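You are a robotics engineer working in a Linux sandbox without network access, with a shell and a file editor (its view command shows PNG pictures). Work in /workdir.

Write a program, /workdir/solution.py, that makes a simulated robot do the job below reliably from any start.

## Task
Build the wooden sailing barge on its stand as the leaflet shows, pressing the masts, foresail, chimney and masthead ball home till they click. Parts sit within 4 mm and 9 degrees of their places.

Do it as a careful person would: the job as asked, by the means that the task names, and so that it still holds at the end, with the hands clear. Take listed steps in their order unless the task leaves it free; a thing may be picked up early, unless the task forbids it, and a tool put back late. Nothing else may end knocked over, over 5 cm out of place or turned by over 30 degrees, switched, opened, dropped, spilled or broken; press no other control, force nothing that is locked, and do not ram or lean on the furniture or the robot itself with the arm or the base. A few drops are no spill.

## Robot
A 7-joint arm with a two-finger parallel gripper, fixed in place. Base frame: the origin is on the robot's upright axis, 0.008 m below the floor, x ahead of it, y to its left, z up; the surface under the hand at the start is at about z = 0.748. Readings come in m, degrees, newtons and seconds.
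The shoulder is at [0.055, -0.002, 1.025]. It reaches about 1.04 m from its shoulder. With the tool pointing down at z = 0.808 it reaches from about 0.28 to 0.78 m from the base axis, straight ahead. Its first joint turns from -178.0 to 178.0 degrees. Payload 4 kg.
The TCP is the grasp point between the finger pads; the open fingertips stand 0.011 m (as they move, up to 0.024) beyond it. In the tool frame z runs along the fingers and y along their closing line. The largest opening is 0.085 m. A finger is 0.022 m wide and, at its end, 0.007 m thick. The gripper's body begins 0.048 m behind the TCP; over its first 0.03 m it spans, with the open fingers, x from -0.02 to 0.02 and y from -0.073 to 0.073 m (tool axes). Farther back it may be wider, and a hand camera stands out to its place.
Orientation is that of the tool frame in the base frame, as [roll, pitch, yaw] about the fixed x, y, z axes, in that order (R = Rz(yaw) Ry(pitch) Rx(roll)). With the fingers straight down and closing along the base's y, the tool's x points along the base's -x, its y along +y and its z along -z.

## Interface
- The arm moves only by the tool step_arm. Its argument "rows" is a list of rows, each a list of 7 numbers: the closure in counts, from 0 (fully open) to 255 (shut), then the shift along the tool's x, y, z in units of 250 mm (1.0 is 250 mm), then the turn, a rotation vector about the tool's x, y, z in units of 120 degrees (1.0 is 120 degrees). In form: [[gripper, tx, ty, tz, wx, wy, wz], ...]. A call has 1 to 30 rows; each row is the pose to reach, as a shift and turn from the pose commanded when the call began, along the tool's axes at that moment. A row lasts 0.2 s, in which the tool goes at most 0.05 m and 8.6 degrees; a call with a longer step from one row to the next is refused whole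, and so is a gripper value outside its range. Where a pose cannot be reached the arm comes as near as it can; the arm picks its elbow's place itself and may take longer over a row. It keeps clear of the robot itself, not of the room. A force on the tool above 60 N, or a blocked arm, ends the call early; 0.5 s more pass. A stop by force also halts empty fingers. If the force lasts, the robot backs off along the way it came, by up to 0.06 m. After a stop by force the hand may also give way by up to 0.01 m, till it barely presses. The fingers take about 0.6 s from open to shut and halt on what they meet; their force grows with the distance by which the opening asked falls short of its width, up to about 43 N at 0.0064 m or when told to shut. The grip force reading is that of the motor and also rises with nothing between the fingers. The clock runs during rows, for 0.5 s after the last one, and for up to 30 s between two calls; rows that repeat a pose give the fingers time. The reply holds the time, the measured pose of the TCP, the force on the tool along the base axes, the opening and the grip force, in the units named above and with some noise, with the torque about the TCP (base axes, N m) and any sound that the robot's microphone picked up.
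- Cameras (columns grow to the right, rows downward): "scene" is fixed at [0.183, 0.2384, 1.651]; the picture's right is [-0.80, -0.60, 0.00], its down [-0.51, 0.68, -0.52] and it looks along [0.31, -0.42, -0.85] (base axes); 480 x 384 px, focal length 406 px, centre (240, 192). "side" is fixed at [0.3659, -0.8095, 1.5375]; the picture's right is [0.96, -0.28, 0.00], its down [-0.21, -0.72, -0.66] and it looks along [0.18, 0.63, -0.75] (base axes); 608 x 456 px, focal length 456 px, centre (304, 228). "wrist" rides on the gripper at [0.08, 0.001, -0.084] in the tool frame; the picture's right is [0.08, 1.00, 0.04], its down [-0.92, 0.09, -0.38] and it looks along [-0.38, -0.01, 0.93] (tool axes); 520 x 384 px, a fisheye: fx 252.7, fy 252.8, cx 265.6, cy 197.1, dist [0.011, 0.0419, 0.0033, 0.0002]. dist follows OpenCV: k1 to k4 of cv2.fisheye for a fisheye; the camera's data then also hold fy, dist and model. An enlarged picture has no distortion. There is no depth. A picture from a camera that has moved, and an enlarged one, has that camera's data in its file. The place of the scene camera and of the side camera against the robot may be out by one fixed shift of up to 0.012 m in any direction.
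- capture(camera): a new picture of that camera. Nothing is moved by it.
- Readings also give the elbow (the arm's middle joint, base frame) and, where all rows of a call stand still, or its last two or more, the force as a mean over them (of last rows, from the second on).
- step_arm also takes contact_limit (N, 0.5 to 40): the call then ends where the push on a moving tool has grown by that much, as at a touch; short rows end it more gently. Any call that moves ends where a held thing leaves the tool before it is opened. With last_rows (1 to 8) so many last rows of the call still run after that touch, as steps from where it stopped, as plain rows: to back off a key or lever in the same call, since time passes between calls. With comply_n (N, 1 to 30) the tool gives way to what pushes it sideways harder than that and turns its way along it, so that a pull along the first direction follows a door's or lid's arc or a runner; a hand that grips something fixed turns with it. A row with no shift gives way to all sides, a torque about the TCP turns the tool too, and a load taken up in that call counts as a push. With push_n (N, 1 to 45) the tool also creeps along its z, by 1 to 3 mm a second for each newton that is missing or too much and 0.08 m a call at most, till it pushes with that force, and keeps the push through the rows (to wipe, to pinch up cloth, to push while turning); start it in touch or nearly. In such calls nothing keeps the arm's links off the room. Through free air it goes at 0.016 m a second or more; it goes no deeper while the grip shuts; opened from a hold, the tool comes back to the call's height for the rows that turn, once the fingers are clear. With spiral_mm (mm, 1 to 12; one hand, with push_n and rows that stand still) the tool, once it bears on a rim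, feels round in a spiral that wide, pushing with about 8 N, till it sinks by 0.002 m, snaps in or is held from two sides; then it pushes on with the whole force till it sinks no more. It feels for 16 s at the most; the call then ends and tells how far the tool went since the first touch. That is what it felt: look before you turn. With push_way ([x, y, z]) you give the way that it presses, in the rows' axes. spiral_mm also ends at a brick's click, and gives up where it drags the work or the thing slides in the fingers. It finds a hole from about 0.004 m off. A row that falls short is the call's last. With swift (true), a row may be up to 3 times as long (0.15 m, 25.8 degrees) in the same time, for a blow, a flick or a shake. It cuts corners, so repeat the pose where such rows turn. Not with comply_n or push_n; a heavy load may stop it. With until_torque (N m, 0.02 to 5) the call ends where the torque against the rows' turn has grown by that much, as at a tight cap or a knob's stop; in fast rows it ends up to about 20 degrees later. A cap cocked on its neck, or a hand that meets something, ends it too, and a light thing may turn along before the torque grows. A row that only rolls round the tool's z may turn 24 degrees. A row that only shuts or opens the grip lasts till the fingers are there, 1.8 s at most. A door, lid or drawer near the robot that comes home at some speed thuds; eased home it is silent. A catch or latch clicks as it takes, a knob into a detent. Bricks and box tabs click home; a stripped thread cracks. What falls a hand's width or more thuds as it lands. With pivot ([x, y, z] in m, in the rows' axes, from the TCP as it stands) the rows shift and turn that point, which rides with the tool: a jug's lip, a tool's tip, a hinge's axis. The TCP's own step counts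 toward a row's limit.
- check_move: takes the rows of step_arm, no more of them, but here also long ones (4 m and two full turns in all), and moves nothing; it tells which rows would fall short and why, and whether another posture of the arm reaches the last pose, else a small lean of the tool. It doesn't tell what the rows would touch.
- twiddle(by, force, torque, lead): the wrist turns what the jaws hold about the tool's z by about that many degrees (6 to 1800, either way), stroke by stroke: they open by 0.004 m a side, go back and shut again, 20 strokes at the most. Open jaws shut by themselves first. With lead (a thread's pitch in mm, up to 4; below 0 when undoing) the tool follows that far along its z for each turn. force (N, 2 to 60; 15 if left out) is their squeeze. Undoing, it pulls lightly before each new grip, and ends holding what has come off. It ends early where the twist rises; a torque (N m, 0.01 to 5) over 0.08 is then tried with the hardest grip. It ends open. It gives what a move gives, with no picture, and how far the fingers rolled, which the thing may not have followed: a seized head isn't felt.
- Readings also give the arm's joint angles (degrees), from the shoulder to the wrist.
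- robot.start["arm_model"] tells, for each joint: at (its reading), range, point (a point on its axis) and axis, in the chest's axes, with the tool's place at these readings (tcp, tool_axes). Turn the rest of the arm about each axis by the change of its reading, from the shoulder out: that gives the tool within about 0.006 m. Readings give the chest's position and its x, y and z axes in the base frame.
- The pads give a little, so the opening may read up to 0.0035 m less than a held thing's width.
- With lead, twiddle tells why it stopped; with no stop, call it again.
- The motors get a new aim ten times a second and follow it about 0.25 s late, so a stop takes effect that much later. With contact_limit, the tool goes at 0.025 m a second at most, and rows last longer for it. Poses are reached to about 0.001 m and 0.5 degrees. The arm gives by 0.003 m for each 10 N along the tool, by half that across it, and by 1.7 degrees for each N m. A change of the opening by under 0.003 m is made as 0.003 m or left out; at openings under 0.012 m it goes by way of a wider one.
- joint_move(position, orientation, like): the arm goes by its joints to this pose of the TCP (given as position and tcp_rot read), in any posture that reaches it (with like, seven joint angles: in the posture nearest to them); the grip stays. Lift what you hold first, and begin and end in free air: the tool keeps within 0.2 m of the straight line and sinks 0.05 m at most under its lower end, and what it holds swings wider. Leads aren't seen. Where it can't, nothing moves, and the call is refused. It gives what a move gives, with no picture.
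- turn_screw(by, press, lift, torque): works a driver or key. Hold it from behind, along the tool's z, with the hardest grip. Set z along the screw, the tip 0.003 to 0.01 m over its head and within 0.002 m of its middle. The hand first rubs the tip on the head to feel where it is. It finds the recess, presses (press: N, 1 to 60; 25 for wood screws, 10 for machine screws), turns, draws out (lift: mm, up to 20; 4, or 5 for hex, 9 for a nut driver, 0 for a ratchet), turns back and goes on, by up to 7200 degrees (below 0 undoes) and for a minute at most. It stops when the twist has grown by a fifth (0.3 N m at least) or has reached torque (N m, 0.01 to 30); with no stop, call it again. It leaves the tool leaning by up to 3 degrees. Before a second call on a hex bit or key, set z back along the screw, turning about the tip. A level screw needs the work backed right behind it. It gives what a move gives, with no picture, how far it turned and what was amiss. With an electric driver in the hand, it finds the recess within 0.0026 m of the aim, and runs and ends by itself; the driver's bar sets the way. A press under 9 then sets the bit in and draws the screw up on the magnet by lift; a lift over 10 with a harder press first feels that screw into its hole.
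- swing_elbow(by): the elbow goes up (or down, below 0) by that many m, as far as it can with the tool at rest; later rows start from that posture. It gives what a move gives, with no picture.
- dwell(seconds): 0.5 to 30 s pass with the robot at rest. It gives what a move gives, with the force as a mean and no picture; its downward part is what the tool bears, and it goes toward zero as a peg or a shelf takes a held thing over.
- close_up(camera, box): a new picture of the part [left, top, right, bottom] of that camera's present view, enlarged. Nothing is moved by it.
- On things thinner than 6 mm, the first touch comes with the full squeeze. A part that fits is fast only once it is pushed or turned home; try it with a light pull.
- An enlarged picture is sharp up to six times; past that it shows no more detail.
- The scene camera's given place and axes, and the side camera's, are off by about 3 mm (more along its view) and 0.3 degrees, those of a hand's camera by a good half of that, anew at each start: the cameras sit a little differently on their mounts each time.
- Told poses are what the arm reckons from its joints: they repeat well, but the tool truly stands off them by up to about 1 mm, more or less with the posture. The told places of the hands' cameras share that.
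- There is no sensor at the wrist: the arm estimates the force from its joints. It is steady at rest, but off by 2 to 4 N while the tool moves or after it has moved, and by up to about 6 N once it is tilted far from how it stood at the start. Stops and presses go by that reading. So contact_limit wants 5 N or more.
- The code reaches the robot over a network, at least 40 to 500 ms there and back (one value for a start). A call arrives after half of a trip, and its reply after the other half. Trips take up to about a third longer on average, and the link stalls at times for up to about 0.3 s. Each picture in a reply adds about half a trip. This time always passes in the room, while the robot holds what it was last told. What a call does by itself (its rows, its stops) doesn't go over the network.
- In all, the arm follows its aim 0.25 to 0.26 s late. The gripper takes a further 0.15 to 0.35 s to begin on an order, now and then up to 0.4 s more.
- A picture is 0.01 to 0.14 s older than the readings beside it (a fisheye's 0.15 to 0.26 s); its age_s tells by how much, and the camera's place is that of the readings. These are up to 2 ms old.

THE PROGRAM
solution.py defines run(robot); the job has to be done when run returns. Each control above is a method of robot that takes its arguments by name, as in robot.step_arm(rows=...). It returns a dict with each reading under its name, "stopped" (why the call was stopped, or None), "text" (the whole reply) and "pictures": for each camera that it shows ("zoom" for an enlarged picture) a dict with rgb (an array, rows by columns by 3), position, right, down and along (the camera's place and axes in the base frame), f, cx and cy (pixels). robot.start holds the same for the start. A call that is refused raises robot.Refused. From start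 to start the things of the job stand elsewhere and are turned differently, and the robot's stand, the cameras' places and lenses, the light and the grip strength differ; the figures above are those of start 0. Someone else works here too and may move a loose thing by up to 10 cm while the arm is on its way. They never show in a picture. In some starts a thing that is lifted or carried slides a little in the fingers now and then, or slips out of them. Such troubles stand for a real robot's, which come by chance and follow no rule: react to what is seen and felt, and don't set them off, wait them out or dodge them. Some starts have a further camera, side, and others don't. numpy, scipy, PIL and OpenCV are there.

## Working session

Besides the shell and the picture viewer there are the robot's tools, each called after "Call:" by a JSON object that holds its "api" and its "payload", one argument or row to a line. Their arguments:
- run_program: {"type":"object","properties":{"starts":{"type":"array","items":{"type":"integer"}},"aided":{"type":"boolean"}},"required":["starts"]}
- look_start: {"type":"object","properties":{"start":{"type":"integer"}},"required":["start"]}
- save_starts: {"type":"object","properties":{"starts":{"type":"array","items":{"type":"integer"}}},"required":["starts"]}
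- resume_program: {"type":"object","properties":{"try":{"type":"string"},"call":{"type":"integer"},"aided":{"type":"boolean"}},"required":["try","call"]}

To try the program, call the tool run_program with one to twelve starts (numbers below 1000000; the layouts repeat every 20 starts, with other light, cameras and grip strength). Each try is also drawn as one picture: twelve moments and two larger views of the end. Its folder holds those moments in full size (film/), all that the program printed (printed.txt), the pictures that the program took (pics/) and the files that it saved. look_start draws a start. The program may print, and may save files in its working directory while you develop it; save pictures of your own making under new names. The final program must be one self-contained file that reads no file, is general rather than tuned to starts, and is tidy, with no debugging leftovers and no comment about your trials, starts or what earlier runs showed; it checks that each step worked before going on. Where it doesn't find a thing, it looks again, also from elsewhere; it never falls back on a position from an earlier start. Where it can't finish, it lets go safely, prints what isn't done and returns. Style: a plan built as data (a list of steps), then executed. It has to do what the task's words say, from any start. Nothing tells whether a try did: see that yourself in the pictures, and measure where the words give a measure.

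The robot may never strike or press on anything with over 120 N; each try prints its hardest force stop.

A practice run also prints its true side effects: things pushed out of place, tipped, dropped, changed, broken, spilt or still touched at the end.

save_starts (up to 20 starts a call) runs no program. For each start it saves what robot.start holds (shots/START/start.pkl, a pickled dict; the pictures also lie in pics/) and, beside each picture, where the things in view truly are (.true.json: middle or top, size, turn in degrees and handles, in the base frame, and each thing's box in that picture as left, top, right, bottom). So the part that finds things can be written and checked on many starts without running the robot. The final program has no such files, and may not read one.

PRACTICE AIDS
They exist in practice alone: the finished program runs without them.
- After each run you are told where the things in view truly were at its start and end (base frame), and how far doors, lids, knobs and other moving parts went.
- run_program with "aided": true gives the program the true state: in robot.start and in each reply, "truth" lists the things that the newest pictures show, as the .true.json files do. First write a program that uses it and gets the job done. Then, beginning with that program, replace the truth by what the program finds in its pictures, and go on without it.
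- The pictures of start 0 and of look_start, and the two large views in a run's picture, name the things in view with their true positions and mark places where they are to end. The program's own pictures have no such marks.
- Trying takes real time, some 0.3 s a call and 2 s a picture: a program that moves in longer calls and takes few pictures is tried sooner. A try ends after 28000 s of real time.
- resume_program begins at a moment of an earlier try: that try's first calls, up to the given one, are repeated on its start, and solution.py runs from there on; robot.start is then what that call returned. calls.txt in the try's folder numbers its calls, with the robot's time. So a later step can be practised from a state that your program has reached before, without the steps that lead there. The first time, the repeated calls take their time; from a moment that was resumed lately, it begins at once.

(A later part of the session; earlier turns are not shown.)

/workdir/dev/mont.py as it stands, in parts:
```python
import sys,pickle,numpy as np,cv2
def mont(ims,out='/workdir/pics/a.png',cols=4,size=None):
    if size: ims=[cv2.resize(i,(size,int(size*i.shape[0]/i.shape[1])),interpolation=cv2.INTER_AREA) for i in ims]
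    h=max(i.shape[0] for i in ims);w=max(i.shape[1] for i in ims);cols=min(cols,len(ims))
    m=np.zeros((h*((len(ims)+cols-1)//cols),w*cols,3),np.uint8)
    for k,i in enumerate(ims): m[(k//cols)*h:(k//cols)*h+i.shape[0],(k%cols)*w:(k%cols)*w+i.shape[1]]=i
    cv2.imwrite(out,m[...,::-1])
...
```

Call:
{"api": "run_program", "payload": {
  "starts": [240,241,242,243,244,245,246,247,248,249,251,253]
}}

```text
start 240: the program ran to its end; ended at 1242 s after 792 calls; force stops 0; side effects: none; picture: runs/059_start240/film.png
truly, at the start (base frame, m): rudder middle [0.486, 0.137, 0.779], turned 163.0 degrees; leeboard middle [0.526, 0.159, 0.757], turned 72.0 degrees; leeboard middle [0.48, -0.185, 0.759], turned 13.0 degrees; deck cabin middle [0.552, -0.026, 0.773], turned 142.0 degrees; long hatch cover middle [0.504, -0.254, 0.771], turned -122.0 degrees; toy barrel middle [0.552, -0.318, 0.768], turned -142.0 degrees; toy barrel middle [0.509, -0.086, 0.768], turned 4.0 degrees; toy barrel middle [0.375, -0.384, 0.76], turned 22.0 degrees; toy barrel middle [0.377, -0.184, 0.76], turned 145.0 degrees; short hatch cover middle [0.373, -0.12, 0.762], turned -72.0 degrees; lifebuoy middle [0.503, -0.543, 0.754], turned -98.0 degrees; windlass middle [0.462, -0.335, 0.763], turned -120.0 degrees; topsail middle [0.775, -0.18, 0.771], turned -123.0 degrees; stove chimney middle [0.418, 0.098, 0.756], turned 18.0 degrees; small mast middle [0.746, 0.077, 0.808], turned -89.0 degrees; main mast middle [0.755, -0.441, 0.842], turned -89.0 degrees
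truly, at the end (base frame, m): rudder middle [0.671, -0.023, 0.8], turned -89.0 degrees; leeboard middle [0.633, -0.177, 0.8], turned -89.0 degrees; leeboard middle [0.717, -0.175, 0.8], turned -89.0 degrees; deck cabin middle [0.674, -0.106, 0.822], turned -89.0 degrees; long hatch cover middle [0.675, -0.177, 0.821], turned -89.0 degrees; toy barrel middle [0.676, -0.211, 0.833], turned 91.0 degrees; toy barrel middle [0.675, -0.144, 0.833], turned -161.0 degrees; toy barrel middle [0.675, -0.189, 0.833], turned 79.0 degrees; toy barrel middle [0.675, -0.166, 0.833], turned -52.0 degrees; short hatch cover middle [0.677, -0.275, 0.82], turned 91.0 degrees; lifebuoy middle [0.678, -0.275, 0.827], turned 74.0 degrees; windlass middle [0.678, -0.311, 0.816], turned 92.0 degrees; topsail middle [0.675, -0.202, 0.951], turned -89.0 degrees; stove chimney middle [0.674, -0.106, 0.84], turned 1.0 degrees; small mast middle [0.672, -0.045, 0.858], turned -89.0 degrees; main mast middle [0.675, -0.189, 0.893], turned -89.0 degrees
The barge is built.

start 241: the program ran to its end; ended at 1140 s after 628 calls; force stops 0; side effects: none; picture: runs/059_start241/film.png
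truly, at the start (base frame, m): rudder middle [0.602, 0.03, 0.774], turned 71.0 degrees; leeboard middle [0.52, 0.066, 0.756], turned -144.0 degrees; leeboard middle [0.591, -0.309, 0.76], turned 159.0 degrees; deck cabin middle [0.576, 0.19, 0.767], turned 114.0 degrees; long hatch cover middle [0.61, -0.076, 0.766], turned -134.0 degrees; toy barrel middle [0.51, -0.173, 0.754], turned 60.0 degrees; toy barrel middle [0.609, -0.243, 0.763], turned 174.0 degrees; toy barrel middle [0.409, -0.21, 0.754], turned -115.0 degrees; toy barrel middle [0.459, -0.108, 0.754], turned 104.0 degrees; short hatch cover middle [0.535, -0.245, 0.765], turned 39.0 degrees; lifebuoy middle [0.603, -0.382, 0.757], turned -87.0 degrees; windlass middle [0.509, -0.345, 0.758], turned 93.0 degrees; topsail middle [0.725, 0.126, 0.766], turned -161.0 degrees; stove chimney middle [0.522, 0.211, 0.75], turned -91.0 degrees; small mast middle [0.824, 0.167, 0.803], turned -92.0 degrees; main mast middle [0.801, -0.363, 0.838], turned -92.0 degrees
truly, at the end (base frame, m): rudder middle [0.743, 0.069, 0.795], turned -92.0 degrees; leeboard middle [0.694, -0.086, 0.795], turned -92.0 degrees; leeboard middle [0.779, -0.089, 0.795], turned -92.0 degrees; deck cabin middle [0.74, -0.016, 0.818], turned -93.0 degrees; long hatch cover middle [0.737, -0.089, 0.817], turned 88.0 degrees; toy barrel middle [0.739, -0.054, 0.829], turned -15.0 degrees; toy barrel middle [0.737, -0.1, 0.829], turned -170.0 degrees; toy barrel middle [0.737, -0.077, 0.829], turned -115.0 degrees; toy barrel middle [0.736, -0.122, 0.829], turned 165.0 degrees; short hatch cover middle [0.732, -0.189, 0.816], turned 88.0 degrees; lifebuoy middle [0.733, -0.188, 0.823], turned 87.0 degrees; windlass middle [0.731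, -0.226, 0.812], turned -92.0 degrees; topsail middle [0.735, -0.113, 0.95], turned -92.0 degrees; stove chimney middle [0.74, -0.016, 0.837], turned 30.0 degrees; small mast middle [0.742, 0.047, 0.855], turned -92.0 degrees; main mast middle [0.735, -0.101, 0.89], turned -92.0 degrees
The barge is built.

start 242: the program ran to its end; ended at 1567 s after 829 calls; force stops 0; side effects: none; picture: runs/059_start242/film.png
truly, at the start (base frame, m): rudder middle [0.4, 0.256, 0.76], turned -86.0 degrees; leeboard middle [0.44, 0.221, 0.755], turned 97.0 degrees; leeboard middle [0.413, -0.289, 0.75], turned 93.0 degrees; deck cabin middle [0.483, 0.37, 0.754], turned 156.0 degrees; long hatch cover middle [0.445, 0.057, 0.761], turned 81.0 degrees; toy barrel middle [0.354, -0.06, 0.75], turned -6.0 degrees; toy barrel middle [0.423, -0.177, 0.747], turned -102.0 degrees; toy barrel middle [0.375, -0.181, 0.75], turned 167.0 degrees; toy barrel middle [0.374, 0.015, 0.75], turned 127.0 degrees; short hatch cover middle [0.427, -0.104, 0.757], turned -137.0 degrees; lifebuoy middle [0.365, 0.106, 0.743], turned 98.0 degrees; windlass middle [0.479, -0.355, 0.748], turned -60.0 degrees; topsail middle [0.737, 0.05, 0.76], turned -107.0 degrees; stove chimney middle [0.381, 0.192, 0.746], turned 40.0 degrees; small mast middle [0.702, 0.27, 0.797], turned -88.0 degrees; main mast middle [0.718, -0.241, 0.83], turned -88.0 degrees
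truly, at the end (base frame, m): rudder middle [0.631, 0.171, 0.789], turned -88.0 degrees; leeboard middle [0.594, 0.019, 0.789], turned -88.0 degrees; leeboard middle [0.677, 0.021, 0.789], turned -88.0 degrees; deck cabin middle [0.633, 0.09, 0.811], turned 92.0 degrees; long hatch cover middle [0.636, 0.019, 0.81], turned 92.0 degrees; toy barrel middle [0.635, 0.053, 0.822], turned 118.0 degrees; toy barrel middle [0.637, -0.013, 0.822], turned 81.0 degrees; toy barrel middle [0.636, 0.031, 0.822], turned -73.0 degrees; toy barrel middle [0.636, 0.008, 0.822], turned -127.0 degrees; short hatch cover middle [0.638, -0.077, 0.809], turned -88.0 degrees; lifebuoy middle [0.638, -0.078, 0.816], turned 180.0 degrees; windlass middle [0.64, -0.113, 0.805], turned -88.0 degrees; topsail middle [0.636, -0.005, 0.938], turned -88.0 degrees; stove chimney middle [0.633, 0.09, 0.829], turned 17.0 degrees; small mast middle [0.631, 0.149, 0.846], turned -88.0 degrees; main mast middle [0.636, 0.007, 0.881], turned -88.0 degrees
The barge is built.

start 243: the program ran to its end; ended at 1512 s after 702 calls; force stops 0; side effects: none; picture: runs/059_start243/film.png
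truly, at the start (base frame, m): rudder middle [0.483, 0.179, 0.766], turned 77.0 degrees; leeboard middle [0.504, 0.316, 0.749], turned 36.0 degrees; leeboard middle [0.519, -0.372, 0.753], turned -34.0 degrees; deck cabin middle [0.562, 0.122, 0.768], turned -51.0 degrees; long hatch cover middle [0.483, 0.072, 0.763], turned 167.0 degrees; toy barrel middle [0.459, -0.02, 0.755], turned -35.0 degrees; toy barrel middle [0.604, -0.195, 0.764], turned 12.0 degrees; toy barrel middle [0.501, -0.025, 0.755], turned -66.0 degrees; toy barrel middle [0.656, -0.122, 0.764], turned -159.0 degrees; short hatch cover middle [0.64, -0.231, 0.766], turned 112.0 degrees; lifebuoy middle [0.435, -0.078, 0.749], turned 104.0 degrees; windlass middle [0.583, 0.013, 0.762], turned 2.0 degrees; topsail middle [0.645, 0.211, 0.766], turned -81.0 degrees; stove chimney middle [0.538, 0.224, 0.76], turned -19.0 degrees; small mast middle [0.794, 0.258, 0.803], turned -89.0 degrees; main mast middle [0.801, -0.258, 0.837], turned -89.0 degrees
truly, at the end (base frame, m): rudder middle [0.72, 0.159, 0.795], turned -89.0 degrees; leeboard middle [0.68, 0.006, 0.795], turned -89.0 degrees; leeboard middle [0.764, 0.007, 0.795], turned -89.0 degrees; deck cabin middle [0.721, 0.077, 0.817], turned 91.0 degrees; long hatch cover middle [0.723, 0.005, 0.816], turned 91.0 degrees; toy barrel middle [0.722, 0.039, 0.828], turned -94.0 degrees; toy barrel middle [0.723, -0.006, 0.828], turned -138.0 degrees; toy barrel middle [0.722, 0.016, 0.828], turned 20.0 degrees; toy barrel middle [0.723, -0.028, 0.828], turned -80.0 degrees; short hatch cover middle [0.724, -0.092, 0.815], turned 91.0 degrees; lifebuoy middle [0.724, -0.093, 0.822], turned 16.0 degrees; windlass middle [0.724, -0.128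, 0.811], turned 91.0 degrees; topsail middle [0.722, -0.019, 0.945], turned -89.0 degrees; stove chimney middle [0.721, 0.077, 0.835], turned 16.0 degrees; small mast middle [0.72, 0.137, 0.853], turned -89.0 degrees; main mast middle [0.723, -0.006, 0.887], turned -89.0 degrees
The barge is built.

start 244: the program ran to its end; ended at 1236 s after 719 calls; force stops 0; side effects: none; picture: runs/059_start244/film.png
truly, at the start (base frame, m): rudder middle [0.557, 0.13, 0.772], turned -100.0 degrees; leeboard middle [0.589, 0.246, 0.758], turned 30.0 degrees; leeboard middle [0.397, -0.162, 0.746], turned -37.0 degrees; deck cabin middle [0.49, 0.07, 0.765], turned 169.0 degrees; long hatch cover middle [0.469, -0.064, 0.764], turned 158.0 degrees; toy barrel middle [0.407, 0.064, 0.752], turned 32.0 degrees; toy barrel middle [0.566, -0.329, 0.761], turned 50.0 degrees; toy barrel middle [0.61, -0.251, 0.761], turned 145.0 degrees; toy barrel middle [0.514, 0.004, 0.761], turned -23.0 degrees; short hatch cover middle [0.371, -0.256, 0.755], turned -15.0 degrees; lifebuoy middle [0.576, -0.419, 0.746], turned -106.0 degrees; windlass middle [0.479, -0.222, 0.759], turned -11.0 degrees; topsail middle [0.687, 0.218, 0.764], turned 53.0 degrees; stove chimney middle [0.427, 0.208, 0.748], turned 16.0 degrees; small mast middle [0.755, 0.201, 0.801], turned -92.0 degrees; main mast middle [0.74, -0.323, 0.835], turned -92.0 degrees
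truly, at the end (base frame, m): rudder middle [0.676, 0.103, 0.792], turned -92.0 degrees; leeboard middle [0.629, -0.05, 0.793], turned -92.0 degrees; leeboard middle [0.714, -0.053, 0.793], turned -92.0 degrees; deck cabin middle [0.673, 0.02, 0.815], turned 89.0 degrees; long hatch cover middle [0.671, -0.053, 0.814], turned 88.0 degrees; toy barrel middle [0.672, -0.019, 0.826], turned -72.0 degrees; toy barrel middle [0.67, -0.064, 0.826], turned 73.0 degrees; toy barrel middle [0.67, -0.087, 0.826], turned -45.0 degrees; toy barrel middle [0.671, -0.042, 0.826], turned -175.0 degrees; short hatch cover middle [0.668, -0.152, 0.813], turned -92.0 degrees; lifebuoy middle [0.667, -0.152, 0.82], turned -152.0 degrees; windlass middle [0.667, -0.187, 0.809], turned -91.0 degrees; topsail middle [0.67, -0.077, 0.946], turned -91.0 degrees; stove chimney middle [0.673, 0.02, 0.834], turned -58.0 degrees; small mast middle [0.675, 0.082, 0.852], turned -92.0 degrees; main mast middle [0.671, -0.065, 0.887], turned -92.0 degrees
The barge is built.

start 245: the program ran to its end; ended at 1477 s after 724 calls; force stops 1, the hardest at 60 N; side effects: none; picture: runs/059_start245/film.png
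truly, at the start (base frame, m): rudder middle [0.57, 0.086, 0.77], turned 114.0 degrees; leeboard middle [0.494, 0.097, 0.753], turned 43.0 degrees; leeboard middle [0.656, -0.365, 0.757], turned 29.0 degrees; deck cabin middle [0.533, 0.251, 0.76], turned 0.0 degrees; long hatch cover middle [0.393, -0.182, 0.754], turned 83.0 degrees; toy barrel middle [0.63, -0.005, 0.76], turned 50.0 degrees; toy barrel middle [0.494, -0.065, 0.751], turned 98.0 degrees; toy barrel middle [0.456, -0.122, 0.751], turned 122.0 degrees; toy barrel middle [0.531, -0.36, 0.751], turned -9.0 degrees; short hatch cover middle [0.541, -0.182, 0.762], turned 15.0 degrees; lifebuoy middle [0.6, -0.211, 0.754], turned -155.0 degrees; windlass middle [0.584, -0.462, 0.75], turned -113.0 degrees; topsail middle [0.696, 0.134, 0.762], turned 40.0 degrees; stove chimney middle [0.475, 0.196, 0.747], turned 0.0 degrees; small mast middle [0.764, 0.183, 0.799], turned -84.0 degrees; main mast middle [0.82, -0.325, 0.832], turned -84.0 degrees
truly, at the end (base frame, m): rudder middle [0.703, 0.079, 0.791], turned -84.0 degrees; leeboard middle [0.678, -0.076, 0.791], turned -84.0 degrees; leeboard middle [0.76, -0.067, 0.791], turned -84.0 degrees; deck cabin middle [0.712, -0.002, 0.813], turned -84.0 degrees; long hatch cover middle [0.719, -0.072, 0.811], turned -84.0 degrees; toy barrel middle [0.721, -0.083, 0.824], turned -16.0 degrees; toy barrel middle [0.716, -0.039, 0.824], turned -175.0 degrees; toy barrel middle [0.723, -0.105, 0.824], turned 139.0 degrees; toy barrel middle [0.718, -0.061, 0.824], turned 44.0 degrees; short hatch cover middle [0.729, -0.168, 0.811], turned 96.0 degrees; lifebuoy middle [0.729, -0.168, 0.818], turned -28.0 degrees; windlass middle [0.733, -0.204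, 0.807], turned -84.0 degrees; topsail middle [0.425, -0.325, 0.754], turned 45.0 degrees; stove chimney middle [0.721, -0.017, 0.824], turned -173.0 degrees; small mast middle [0.767, 0.184, 0.799], turned -84.0 degrees; main mast middle [0.821, -0.324, 0.832], turned -84.0 degrees
Stopped: there is no clear way for the arm. Not done: chimney, foresail, main mast, small mast, topsail, masthead ball.

start 246: the program ran to its end; ended at 1378 s after 671 calls; force stops 0; side effects: none; picture: runs/059_start246/film.png
truly, at the start (base frame, m): rudder middle [0.621, 0.152, 0.768], turned 12.0 degrees; leeboard middle [0.597, 0.075, 0.76], turned 3.0 degrees; leeboard middle [0.435, -0.397, 0.748], turned -36.0 degrees; deck cabin middle [0.511, 0.059, 0.767], turned 158.0 degrees; long hatch cover middle [0.448, -0.199, 0.763], turned 156.0 degrees; toy barrel middle [0.402, -0.111, 0.754], turned 49.0 degrees; toy barrel middle [0.415, -0.047, 0.754], turned 71.0 degrees; toy barrel middle [0.494, -0.337, 0.763], turned -44.0 degrees; toy barrel middle [0.533, -0.333, 0.763], turned -102.0 degrees; short hatch cover middle [0.592, -0.384, 0.765], turned -53.0 degrees; lifebuoy middle [0.472, -0.493, 0.748], turned -10.0 degrees; windlass middle [0.565, -0.446, 0.761], turned -56.0 degrees; topsail middle [0.686, 0.083, 0.766], turned 148.0 degrees; stove chimney middle [0.446, 0.187, 0.75], turned 65.0 degrees; small mast middle [0.76, 0.124, 0.803], turned -91.0 degrees; main mast middle [0.75, -0.401, 0.837], turned -91.0 degrees
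truly, at the end (base frame, m): rudder middle [0.682, 0.025, 0.795], turned -91.0 degrees; leeboard middle [0.637, -0.129, 0.795], turned -91.0 degrees; leeboard middle [0.722, -0.131, 0.795], turned -91.0 degrees; deck cabin middle [0.68, -0.059, 0.818], turned 89.0 degrees; long hatch cover middle [0.68, -0.131, 0.816], turned 89.0 degrees; toy barrel middle [0.68, -0.143, 0.829], turned -173.0 degrees; toy barrel middle [0.679, -0.165, 0.829], turned -168.0 degrees; toy barrel middle [0.681, -0.097, 0.829], turned 121.0 degrees; toy barrel middle [0.68, -0.12, 0.829], turned -66.0 degrees; short hatch cover middle [0.678, -0.23, 0.816], turned 88.0 degrees; lifebuoy middle [0.678, -0.23, 0.822], turned 164.0 degrees; windlass middle [0.677, -0.267, 0.811], turned -91.0 degrees; topsail middle [0.678, -0.156, 0.948], turned -91.0 degrees; stove chimney middle [0.68, -0.059, 0.836], turned -1.0 degrees; small mast middle [0.682, 0.003, 0.854], turned -91.0 degrees; main mast middle [0.679, -0.143, 0.889], turned -92.0 degrees
The barge is built.

start 247: the program ran to its end; ended at 977 s after 593 calls; force stops 0; side effects: none; picture: runs/059_start247/film.png
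truly, at the start (base frame, m): rudder middle [0.536, 0.317, 0.778], turned 53.0 degrees; leeboard middle [0.56, 0.402, 0.761], turned -119.0 degrees; leeboard middle [0.559, -0.224, 0.765], turned 7.0 degrees; deck cabin middle [0.386, 0.216, 0.764], turned -36.0 degrees; long hatch cover middle [0.509, 0.082, 0.771], turned 104.0 degrees; toy barrel middle [0.584, 0.147, 0.768], turned -151.0 degrees; toy barrel middle [0.553, -0.124, 0.768], turned 70.0 degrees; toy barrel middle [0.468, 0.163, 0.759], turned -165.0 degrees; toy barrel middle [0.503, -0.012, 0.768], turned 177.0 degrees; short hatch cover middle [0.489, -0.31, 0.766], turned -13.0 degrees; lifebuoy middle [0.538, -0.064, 0.762], turned 4.0 degrees; windlass middle [0.496, -0.16, 0.766], turned 22.0 degrees; topsail middle [0.682, 0.292, 0.77], turned -155.0 degrees; stove chimney middle [0.627, 0.338, 0.764], turned -129.0 degrees; small mast middle [0.774, 0.295, 0.807], turned -93.0 degrees; main mast middle [0.748, -0.226, 0.842], turned -93.0 degrees
truly, at the end (base frame, m): rudder middle [0.693, 0.2, 0.799], turned -93.0 degrees; leeboard middle [0.643, 0.048, 0.799], turned -93.0 degrees; leeboard middle [0.727, 0.044, 0.799], turned -93.0 degrees; deck cabin middle [0.689, 0.117, 0.822], turned -93.0 degrees; long hatch cover middle [0.686, 0.045, 0.82], turned 87.0 degrees; toy barrel middle [0.688, 0.079, 0.833], turned 33.0 degrees; toy barrel middle [0.685, 0.033, 0.833], turned -84.0 degrees; toy barrel middle [0.687, 0.057, 0.833], turned 123.0 degrees; toy barrel middle [0.685, 0.011, 0.833], turned 35.0 degrees; short hatch cover middle [0.681, -0.053, 0.82], turned -93.0 degrees; lifebuoy middle [0.681, -0.053, 0.827], turned 139.0 degrees; windlass middle [0.679, -0.09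, 0.816], turned -93.0 degrees; topsail middle [0.684, 0.02, 0.952], turned -93.0 degrees; stove chimney middle [0.689, 0.117, 0.84], turned 27.0 degrees; small mast middle [0.692, 0.178, 0.858], turned -93.0 degrees; main mast middle [0.685, 0.033, 0.893], turned -93.0 degrees
The barge is built.

start 248: the program ran to its end; ended at 1573 s after 742 calls; force stops 0; side effects: none; picture: runs/059_start248/film.png
truly, at the start (base frame, m): rudder middle [0.671, 0.081, 0.763], turned -59.0 degrees; leeboard middle [0.509, 0.104, 0.738], turned 10.0 degrees; leeboard middle [0.587, -0.478, 0.751], turned -156.0 degrees; deck cabin middle [0.695, 0.158, 0.757], turned -131.0 degrees; long hatch cover middle [0.558, -0.066, 0.756], turned 161.0 degrees; toy barrel middle [0.535, -0.22, 0.753], turned 38.0 degrees; toy barrel middle [0.48, -0.222, 0.744], turned -179.0 degrees; toy barrel middle [0.567, -0.136, 0.753], turned 107.0 degrees; toy barrel middle [0.513, -0.158, 0.741], turned -85.0 degrees; short hatch cover middle [0.42, -0.42, 0.746], turned 96.0 degrees; lifebuoy middle [0.647, -0.371, 0.746], turned 45.0 degrees; windlass middle [0.439, -0.325, 0.742], turned -54.0 degrees; topsail middle [0.755, 0.115, 0.755], turned -1.0 degrees; stove chimney middle [0.577, 0.191, 0.748], turned 60.0 degrees; small mast middle [0.837, 0.132, 0.793], turned -94.0 degrees; main mast middle [0.799, -0.402, 0.828], turned -94.0 degrees
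truly, at the end (base frame, m): rudder middle [0.749, 0.037, 0.785], turned -94.0 degrees; leeboard middle [0.696, -0.119, 0.785], turned -94.0 degrees; leeboard middle [0.782, -0.124, 0.785], turned -94.0 degrees; deck cabin middle [0.743, -0.048, 0.808], turned -96.0 degrees; long hatch cover middle [0.739, -0.122, 0.807], turned 86.0 degrees; toy barrel middle [0.742, -0.088, 0.819], turned 71.0 degrees; toy barrel middle [0.739, -0.134, 0.819], turned -141.0 degrees; toy barrel middle [0.738, -0.157, 0.819], turned -12.0 degrees; toy barrel middle [0.741, -0.11, 0.819], turned 84.0 degrees; short hatch cover middle [0.732, -0.223, 0.806], turned -93.0 degrees; lifebuoy middle [0.732, -0.223, 0.813], turned 87.0 degrees; windlass middle [0.73, -0.26, 0.802], turned 86.0 degrees; topsail middle [0.738, -0.147, 0.941], turned -94.0 degrees; stove chimney middle [0.743, -0.048, 0.827], turned 30.0 degrees; small mast middle [0.748, 0.014, 0.845], turned -94.0 degrees; main mast middle [0.738, -0.135, 0.881], turned -94.0 degrees
The barge is built.

start 249: the program ran to its end; ended at 1262 s after 709 calls; force stops 0; side effects: none; picture: runs/059_start249/film.png
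truly, at the start (base frame, m): rudder middle [0.599, 0.153, 0.773], turned 161.0 degrees; leeboard middle [0.626, 0.319, 0.75], turned 122.0 degrees; leeboard middle [0.538, -0.296, 0.759], turned 31.0 degrees; deck cabin middle [0.529, 0.17, 0.766], turned 143.0 degrees; long hatch cover middle [0.617, -0.084, 0.765], turned 72.0 degrees; toy barrel middle [0.466, -0.082, 0.753], turned -30.0 degrees; toy barrel middle [0.459, -0.189, 0.751], turned -127.0 degrees; toy barrel middle [0.648, -0.259, 0.762], turned -156.0 degrees; toy barrel middle [0.524, -0.052, 0.762], turned -110.0 degrees; short hatch cover middle [0.6, -0.191, 0.764], turned 19.0 degrees; lifebuoy middle [0.536, -0.157, 0.755], turned -8.0 degrees; windlass middle [0.413, 0.009, 0.751], turned 7.0 degrees; topsail middle [0.699, 0.251, 0.765], turned -140.0 degrees; stove chimney middle [0.458, 0.251, 0.749], turned -139.0 degrees; small mast middle [0.785, 0.26, 0.803], turned -87.0 degrees; main mast middle [0.812, -0.284, 0.839], turned -87.0 degrees
truly, at the end (base frame, m): rudder middle [0.711, 0.152, 0.795], turned -87.0 degrees; leeboard middle [0.675, -0.011, 0.795], turned -87.0 degrees; leeboard middle [0.763, -0.006, 0.795], turned -87.0 degrees; deck cabin middle [0.715, 0.065, 0.818], turned 93.0 degrees; long hatch cover middle [0.719, -0.009, 0.817], turned -87.0 degrees; toy barrel middle [0.72, -0.02, 0.83], turned -88.0 degrees; toy barrel middle [0.719, 0.003, 0.83], turned -164.0 degrees; toy barrel middle [0.721, -0.045, 0.83], turned -145.0 degrees; toy barrel middle [0.718, 0.026, 0.83], turned -177.0 degrees; short hatch cover middle [0.724, -0.112, 0.816], turned -88.0 degrees; lifebuoy middle [0.724, -0.113, 0.823], turned 34.0 degrees; windlass middle [0.726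, -0.151, 0.812], turned 93.0 degrees; topsail middle [0.724, -0.035, 0.954], turned -92.0 degrees; stove chimney middle [0.715, 0.065, 0.837], turned -107.0 degrees; small mast middle [0.712, 0.129, 0.856], turned -87.0 degrees; main mast middle [0.72, -0.022, 0.892], turned -87.0 degrees
The barge is built.

start 251: the program ran to its end; ended at 1451 s after 799 calls; force stops 0; side effects: none; picture: runs/059_start251/film.png
truly, at the start (base frame, m): rudder middle [0.6, 0.193, 0.778], turned 29.0 degrees; leeboard middle [0.482, 0.132, 0.753], turned 163.0 degrees; leeboard middle [0.582, -0.303, 0.768], turned 11.0 degrees; deck cabin middle [0.518, 0.055, 0.769], turned 51.0 degrees; long hatch cover middle [0.459, -0.068, 0.762], turned -87.0 degrees; toy barrel middle [0.646, -0.063, 0.767], turned -130.0 degrees; toy barrel middle [0.658, -0.308, 0.767], turned 26.0 degrees; toy barrel middle [0.633, -0.099, 0.767], turned 32.0 degrees; toy barrel middle [0.576, -0.178, 0.767], turned 33.0 degrees; short hatch cover middle [0.591, -0.028, 0.77], turned 60.0 degrees; lifebuoy middle [0.613, -0.206, 0.761], turned 173.0 degrees; windlass middle [0.569, -0.463, 0.757], turned -162.0 degrees; topsail middle [0.732, 0.095, 0.77], turned 3.0 degrees; stove chimney middle [0.637, 0.098, 0.763], turned -173.0 degrees; small mast middle [0.802, 0.177, 0.807], turned -84.0 degrees; main mast middle [0.853, -0.339, 0.841], turned -84.0 degrees
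truly, at the end (base frame, m): rudder middle [0.736, 0.071, 0.799], turned -84.0 degrees; leeboard middle [0.71, -0.085, 0.799], turned -84.0 degrees; leeboard middle [0.793, -0.077, 0.799], turned -84.0 degrees; deck cabin middle [0.745, -0.011, 0.821], turned 95.0 degrees; long hatch cover middle [0.752, -0.082, 0.82], turned -84.0 degrees; toy barrel middle [0.751, -0.071, 0.832], turned -18.0 degrees; toy barrel middle [0.754, -0.093, 0.832], turned 56.0 degrees; toy barrel middle [0.756, -0.116, 0.832], turned -88.0 degrees; toy barrel middle [0.749, -0.049, 0.832], turned 76.0 degrees; short hatch cover middle [0.762, -0.18, 0.819], turned 96.0 degrees; lifebuoy middle [0.763, -0.18, 0.826], turned -153.0 degrees; windlass middle [0.765, -0.216, 0.815], turned 96.0 degrees; topsail middle [0.754, -0.107, 0.95], turned -84.0 degrees; stove chimney middle [0.745, -0.011, 0.839], turned 21.0 degrees; small mast middle [0.738, 0.05, 0.857], turned -84.0 degrees; main mast middle [0.752, -0.094, 0.892], turned -84.0 degrees
The barge is built.

start 253: the program ran to its end; ended at 1577 s after 703 calls; force stops 0; side effects: none; picture: runs/059_start253/film.png
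truly, at the start (base frame, m): rudder middle [0.54, 0.343, 0.767], turned 161.0 degrees; leeboard middle [0.462, 0.477, 0.742], turned 43.0 degrees; leeboard middle [0.577, 0.102, 0.754], turned 3.0 degrees; deck cabin middle [0.391, 0.281, 0.752], turned -65.0 degrees; long hatch cover middle [0.449, 0.102, 0.751], turned 72.0 degrees; toy barrel middle [0.494, -0.049, 0.748], turned 80.0 degrees; toy barrel middle [0.559, 0.017, 0.756], turned 89.0 degrees; toy barrel middle [0.575, 0.225, 0.756], turned 179.0 degrees; toy barrel middle [0.586, -0.035, 0.756], turned -74.0 degrees; short hatch cover middle [0.68, -0.117, 0.759], turned 151.0 degrees; lifebuoy middle [0.571, 0.057, 0.75], turned -9.0 degrees; windlass middle [0.5, 0.259, 0.746], turned -163.0 degrees; topsail middle [0.7, 0.438, 0.759], turned -140.0 degrees; stove chimney middle [0.493, 0.362, 0.744], turned -155.0 degrees; small mast middle [0.769, 0.453, 0.795], turned -84.0 degrees; main mast middle [0.827, -0.059, 0.829], turned -84.0 degrees
truly, at the end (base frame, m): rudder middle [0.705, 0.348, 0.787], turned -84.0 degrees; leeboard middle [0.68, 0.192, 0.788], turned -84.0 degrees; leeboard middle [0.763, 0.201, 0.788], turned -84.0 degrees; deck cabin middle [0.714, 0.266, 0.81], turned 96.0 degrees; long hatch cover middle [0.721, 0.196, 0.808], turned -84.0 degrees; toy barrel middle [0.725, 0.162, 0.821], turned 65.0 degrees; toy barrel middle [0.718, 0.229, 0.821], turned -89.0 degrees; toy barrel middle [0.72, 0.207, 0.821], turned 8.0 degrees; toy barrel middle [0.722, 0.185, 0.821], turned -54.0 degrees; short hatch cover middle [0.732, 0.099, 0.808], turned -83.0 degrees; lifebuoy middle [0.731, 0.099, 0.815], turned -134.0 degrees; windlass middle [0.736, 0.064, 0.804],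 turned -83.0 degrees; topsail middle [0.723, 0.171, 0.938], turned -82.0 degrees; stove chimney middle [0.714, 0.266, 0.828], turned 55.0 degrees; small mast middle [0.708, 0.326, 0.845], turned -84.0 degrees; main mast middle [0.723, 0.183, 0.88], turned -84.0 degrees
The barge is built.
```

View /workdir/runs/059_start245/film.png

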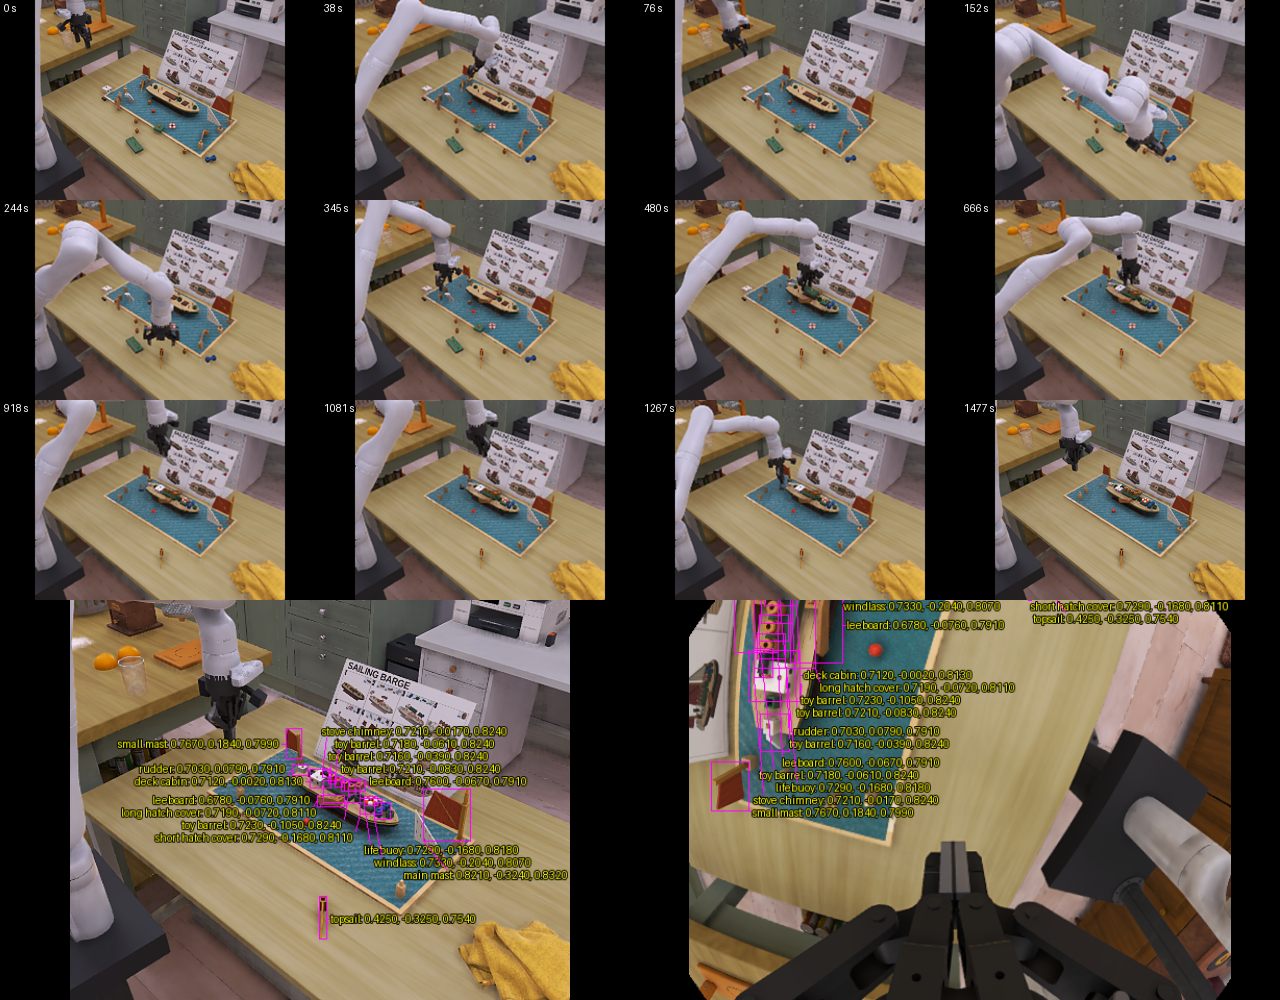

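```bash
cd /workdir; ls runs/059_start245 runs/059_start245/film; ls runs/059_start245/pics | wc -l; cat runs/059_start245/printed.txt | tail -3; head -5 runs/059_start245/calls.txt | cut -c1-220; grep -niE 'force|stop|click|thud|left|slid' runs/059_start245/calls.txt | cut -c1-200 | tail -40
```

```text
runs/059_start245:
calls.txt
film
film.png
pics
printed.txt
solution.py

runs/059_start245/film:
00_0s.png
01_38s.png
02_76s.png
03_152s.png
04_244s.png
05_345s.png
06_480s.png
07_666s.png
08_918s.png
09_1081s.png
10_1267s.png
11_1477s.png
612
Stopped: there is no clear way for the arm. Not done: chimney, foresail, main mast, small mast, topsail, masthead ball.
1 8.0 s joint_move
2 8.2 s capture
3 12.3 s step_arm
4 12.4 s close_up
5 18.0 s step_arm
```

```bash
cd /workdir && cat dev/show.py | head -30; awk '$2>760' runs/059_start245/calls.txt | awk '{printf "%s:%d:%s ", $1,$2,substr($4,1,5)} END{print ""}' | cut -c1-3800; ls runs/059_start245/pics | grep png | tail -100 | tr '\n' ' '
```

```text
# show.py run from to [cols] [size]  : overlays of SHOW records with call numbers in range
exec(open('/workdir/dev/lib.py').read())
d='/workdir/runs/'+sys.argv[1]; T,k,m=pickle.load(open(d+'/cal.pkl','rb')); b=Bench(T,k); rec=loadrec(d)
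S=[]; f=open(d+'/show.pkl','rb')
while True:
    try: S.append(pickle.load(f))
    except Exception: break
a,e=int(sys.argv[2]),int(sys.argv[3]); V=recviews(rec,m,range(a,e+1)); ims=[]
for n,v in V.items():
    im=v.rgb.copy(); t=str(n)
    for tag,no,vs,name,P,score,parts in S:
        if vs[0]==n or (tag=='hold' and n in vs): draw(b.shapes[name],P,v,im,most=300,r=14); t+=' %s %.2f'%(tag[:5],score)
    cv2.putText(im,t,(4,26),0,.9,(0,0,0),5); cv2.putText(im,t,(4,26),0,.9,(255,255,255),2); ims.append(im)
mont(ims,cols=int(sys.argv[4]) if len(sys.argv)>4 else 4,size=int(sys.argv[5]) if len(sys.argv)>5 else 330)
388:762:step_ 389:764:step_ 390:766:step_ 391:768:step_ 392:768:close 393:774:step_ 394:779:step_ 395:779:close 396:789:step_ 397:789:close 398:795:step_ 399:796:step_ 400:800:step_ 401:802:step_ 402:804:step_ 403:805:step_ 404:805:close 405:806:close 406:811:step_ 407:815:step_ 408:816:step_ 409:818:step_ 410:820:step_ 411:823:step_ 412:824:close 413:828:step_ 414:828:close 415:832:step_ 416:833:step_ 417:836:step_ 418:838:step_ 419:839:step_ 420:842:step_ 421:842:close 422:844:swing 423:846:step_ 424:847:close 425:852:step_ 426:852:close 427:852:close 428:853:close 429:856:step_ 430:859:step_ 431:859:close 432:868:step_ 433:868:close 434:874:step_ 435:875:step_ 436:878:step_ 437:880:step_ 438:882:step_ 439:884:step_ 440:886:step_ 441:889:step_ 442:889:close 443:896:step_ 444:896:close 445:901:step_ 446:903:step_ 447:906:step_ 448:908:step_ 449:911:step_ 450:912:step_ 451:917:step_ 452:918:close 453:918:close 454:921:step_ 455:921:close 456:926:step_ 457:926:close 458:930:swing 459:933:step_ 460:933:close 461:936:step_ 462:937:close 463:937:close 464:941:step_ 465:941:close 466:942:close 467:943:close 468:945:close 469:945:close 470:949:step_ 471:949:close 472:949:close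 473:952:step_ 474:952:close 475:952:close 476:960:step_ 477:960:close 478:961:close 479:961:close 480:964:swing 481:967:step_ 482:967:close 483:969:swing 484:972:step_ 485:972:close 486:972:close 487:973:close 488:977:step_ 489:977:close 490:978:close 491:979:close 492:980:close 493:982:step_ 494:988:step_ 495:988:close 496:997:step_ 497:997:close 498:1003:step_ 499:1005:step_ 500:1008:step_ 501:1009:step_ 502:1011:step_ 503:1013:step_ 504:1015:step_ 505:1017:step_ 506:1018:close 507:1025:swing 508:1027:step_ 509:1027:close 510:1034:step_ 511:1035:step_ 512:1038:step_ 513:1040:step_ 514:1042:step_ 515:1044:step_ 516:1046:step_ 517:1049:step_ 518:1049:close 519:1056:swing 520:1059:step_ 521:1059:close 522:1065:step_ 523:1066:step_ 524:1069:step_ 525:1071:step_ 526:1073:step_ 527:1075:step_ 528:1080:step_ 529:1080:close 530:1081:close 531:1084:step_ 532:1084:close 533:1088:step_ 534:1089:close 535:1092:swing 536:1096:step_ 537:1096:close 538:1097:close 539:1098:swing 540:1101:step_ 541:1101:close 542:1101:close 543:1106:step_ 544:1106:close 545:1107:close 546:1108:close 547:1109:close 548:1110:close 549:1110:close 550:1113:step_ 551:1113:close 552:1114:close 553:1114:close 554:1117:step_ 555:1118:close 556:1118:close 557:1122:step_ 558:1122:close 559:1123:close 560:1123:close 561:1128:step_ 562:1128:close 563:1128:close 564:1130:swing 565:1133:step_ 566:1133:close 567:1133:close 568:1134:close 569:1138:step_ 570:1138:close 571:1139:close 572:1140:close 573:1141:close 574:1143:step_ 575:1149:step_ 576:1149:close 577:1176:step_ 578:1179:step_ 579:1184:step_ 580:1187:step_ 581:1189:step_ 582:1191:step_ 583:1195:step_ 584:1197:step_ 585:1199:step_ 586:1203:step_ 587:1203:close 588:1206:swing 589:1209:step_ 590:1210:close 591:1212:step_ 592:1213:close 593:1213:close 594:1218:swing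 595:1222:step_ 596:1222:close 597:1222:close 598:1223:close 599:1223:close 600:1224:close 601:1224:close 602:1226:step_ 603:1228:step_ 604:1232:step_ 605:1241:joint 606:1244:joint 607:1248:step_ 608:1248:close 609:1257:swing 610:1260:step_ 611:1261:close 612:1267:step_ 613:1268:step_ 614:1271:step_ 615:1273:step_ 616:1275:step_ 617:1277:step_ 618:1280:swing 619:1285:step_ 620:1285:close 621:1285:close 622:1288:step_ 623:1288:close 624:1293:step_ 625:1293:close 626:1295:swing 627:1299:step_ 628:1299:close 629:1302:step_ 630:1302:close 631:1302:close 632:1306:step_ 633:1307:close 634:1307:close 635:1308:close 636:1309:close 637:1310:close 638:1310:close 639:1313:step_ 640:1314:close 641:1314:close 642:1317:step_ 643:1317:close 644:1318:close 645:1319:close 646:1322:step_ 647:1322:close 648:1323:c
538_zoom.png 539_zoom.png 540_zoom.png 543_zoom.png 545_zoom.png 554_zoom.png 558_zoom.png 567_zoom.png 570_zoom.png 579_zoom.png 580_zoom.png 582_zoom.png 584_zoom.png 587_zoom.png 588_zoom.png 591_zoom.png 592_zoom.png 594_zoom.png 595_zoom.png 596_zoom.png 597_zoom.png 598_zoom.png 599_zoom.png 601_zoom.png 602_zoom.png 603_zoom.png 605_zoom.png 606_zoom.png 608_zoom.png 609_zoom.png 610_zoom.png 612_zoom.png 613_zoom.png 616_zoom.png 617_zoom.png 618_zoom.png 621_zoom.png 622_zoom.png 623_zoom.png 624_zoom.png 627_zoom.png 639_zoom.png 642_zoom.png 644_zoom.png 645_zoom.png 648_zoom.png 649_zoom.png 650_zoom.png 651_zoom.png 652_zoom.png 653_zoom.png 660_zoom.png 663_zoom.png 673_zoom.png 674_zoom.png 676_zoom.png 678_zoom.png 681_zoom.png 683_zoom.png 684_zoom.png 686_zoom.png 687_zoom.png 688_zoom.png 689_zoom.png 690_zoom.png 691_zoom.png 693_zoom.png 694_zoom.png 696_zoom.png 697_zoom.png 698_zoom.png 700_zoom.png 701_zoom.png 702_zoom.png 703_zoom.png 705_zoom.png 706_zoom.png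 708_zoom.png 709_zoom.png 710_zoom.png 714_zoom.png 715_zoom.png 716_zoom.png 717_zoom.png 720_zoom.png 722_zoom.png 731_zoom.png 732_zoom.png 735_zoom.png 743_zoom.png 744_zoom.png 752_zoom.png 755_zoom.png 762_zoom.png 763_zoom.png 765_zoom.png 766_zoom.png 767_zoom.png 769_zoom.png 770_zoom.png 
```

```bash
cd /workdir && cat > /tmp/mp.py <<'E'
import sys,glob,cv2,numpy as np,os
d='/workdir/runs/'+sys.argv[1]
calls=[l.split() for l in open(d+'/calls.txt')]
cu=[int(c[0]) for c in calls if c[3]=='close_up']
z=sorted(glob.glob(d+'/pics/*_zoom.png'))
print(len(cu),len(z))
a,e=int(sys.argv[2]),int(sys.argv[3]); cols=int(sys.argv[4]); s=int(sys.argv[5])
ims=[]
for n,f in zip(cu[::-1],z[::-1]):
    if a<=n<=e:
        im=cv2.imread(f); h,w=im.shape[:2]; k=s/max(h,w); im=cv2.resize(im,None,fx=k,fy=k,interpolation=cv2.INTER_AREA)
        o=np.zeros((s,s,3),np.uint8); o[:im.shape[0],:im.shape[1]]=im[:s,:s]
        cv2.putText(o,str(n),(3,18),0,.6,(0,0,0),4);cv2.putText(o,str(n),(3,18),0,.6,(255,255,255),1); ims.append(o)
ims=ims[::-1]
while len(ims)%cols: ims.append(np.zeros((s,s,3),np.uint8))
cv2.imwrite('/workdir/pics/a.png',np.vstack([np.hstack(ims[i:i+cols]) for i in range(0,len(ims),cols)]))
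E
python3 /tmp/mp.py 059_start245 392 470 7 200
```

```text
302 302
```

View /workdir/pics/a.png

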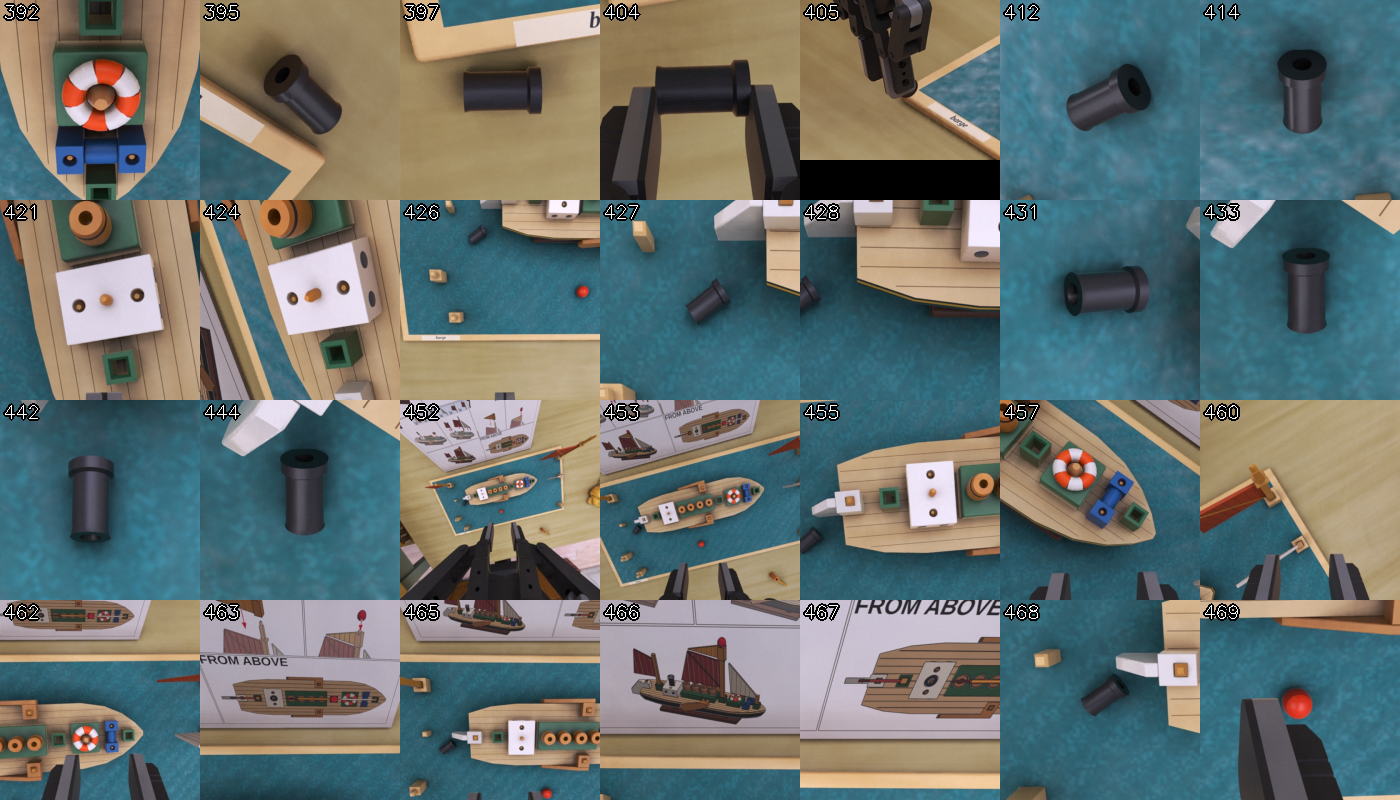

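```bash
cd /workdir && python3 - <<'E'
import re
s=open('/tmp/mp.py').read()
s=s.replace("if a<=n<=e:","if a<=n<=e and (len(sys.argv)<7 or n in eval(sys.argv[6])):")
open('/tmp/mp.py','w').write(s)
E
awk '$1>647' runs/059_start245/calls.txt | awk '{printf "%s:%d:%s ", $1,$2,substr($4,1,2)} END{print ""}'; python3 /tmp/mp.py 059_start245 494 724 7 200 "[495,497,506,509,518,521,529,530,532,576,587,590,592,593,596,608,611,620,621,623,625]+list(range(668,725))"
```

```text
648:1323:cl 649:1323:cl 650:1324:cl 651:1327:st 652:1327:cl 653:1327:cl 654:1330:st 655:1331:cl 656:1331:cl 657:1332:cl 658:1334:sw 659:1337:st 660:1337:cl 661:1338:cl 662:1339:cl 663:1340:cl 664:1342:st 665:1348:st 666:1348:cl 667:1358:st 668:1358:cl 669:1365:st 670:1366:st 671:1370:st 672:1371:st 673:1373:st 674:1375:st 675:1377:st 676:1380:st 677:1380:cl 678:1380:cl 679:1386:sw 680:1391:st 681:1391:cl 682:1396:st 683:1397:st 684:1401:st 685:1402:st 686:1404:st 687:1406:st 688:1406:cl 689:1406:cl 690:1410:sw 691:1414:st 692:1417:st 693:1419:st 694:1421:st 695:1423:st 696:1426:st 697:1426:cl 698:1429:sw 699:1432:st 700:1432:cl 701:1435:st 702:1436:st 703:1440:st 704:1441:st 705:1443:st 706:1444:st 707:1445:cl 708:1445:cl 709:1450:st 710:1450:cl 711:1450:cl 712:1451:cl 713:1453:st 714:1453:cl 715:1453:cl 716:1456:st 717:1458:st 718:1461:st 719:1464:sw 720:1466:st 721:1468:st 722:1471:st 723:1475:jo 724:1477:st 
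302 302
```

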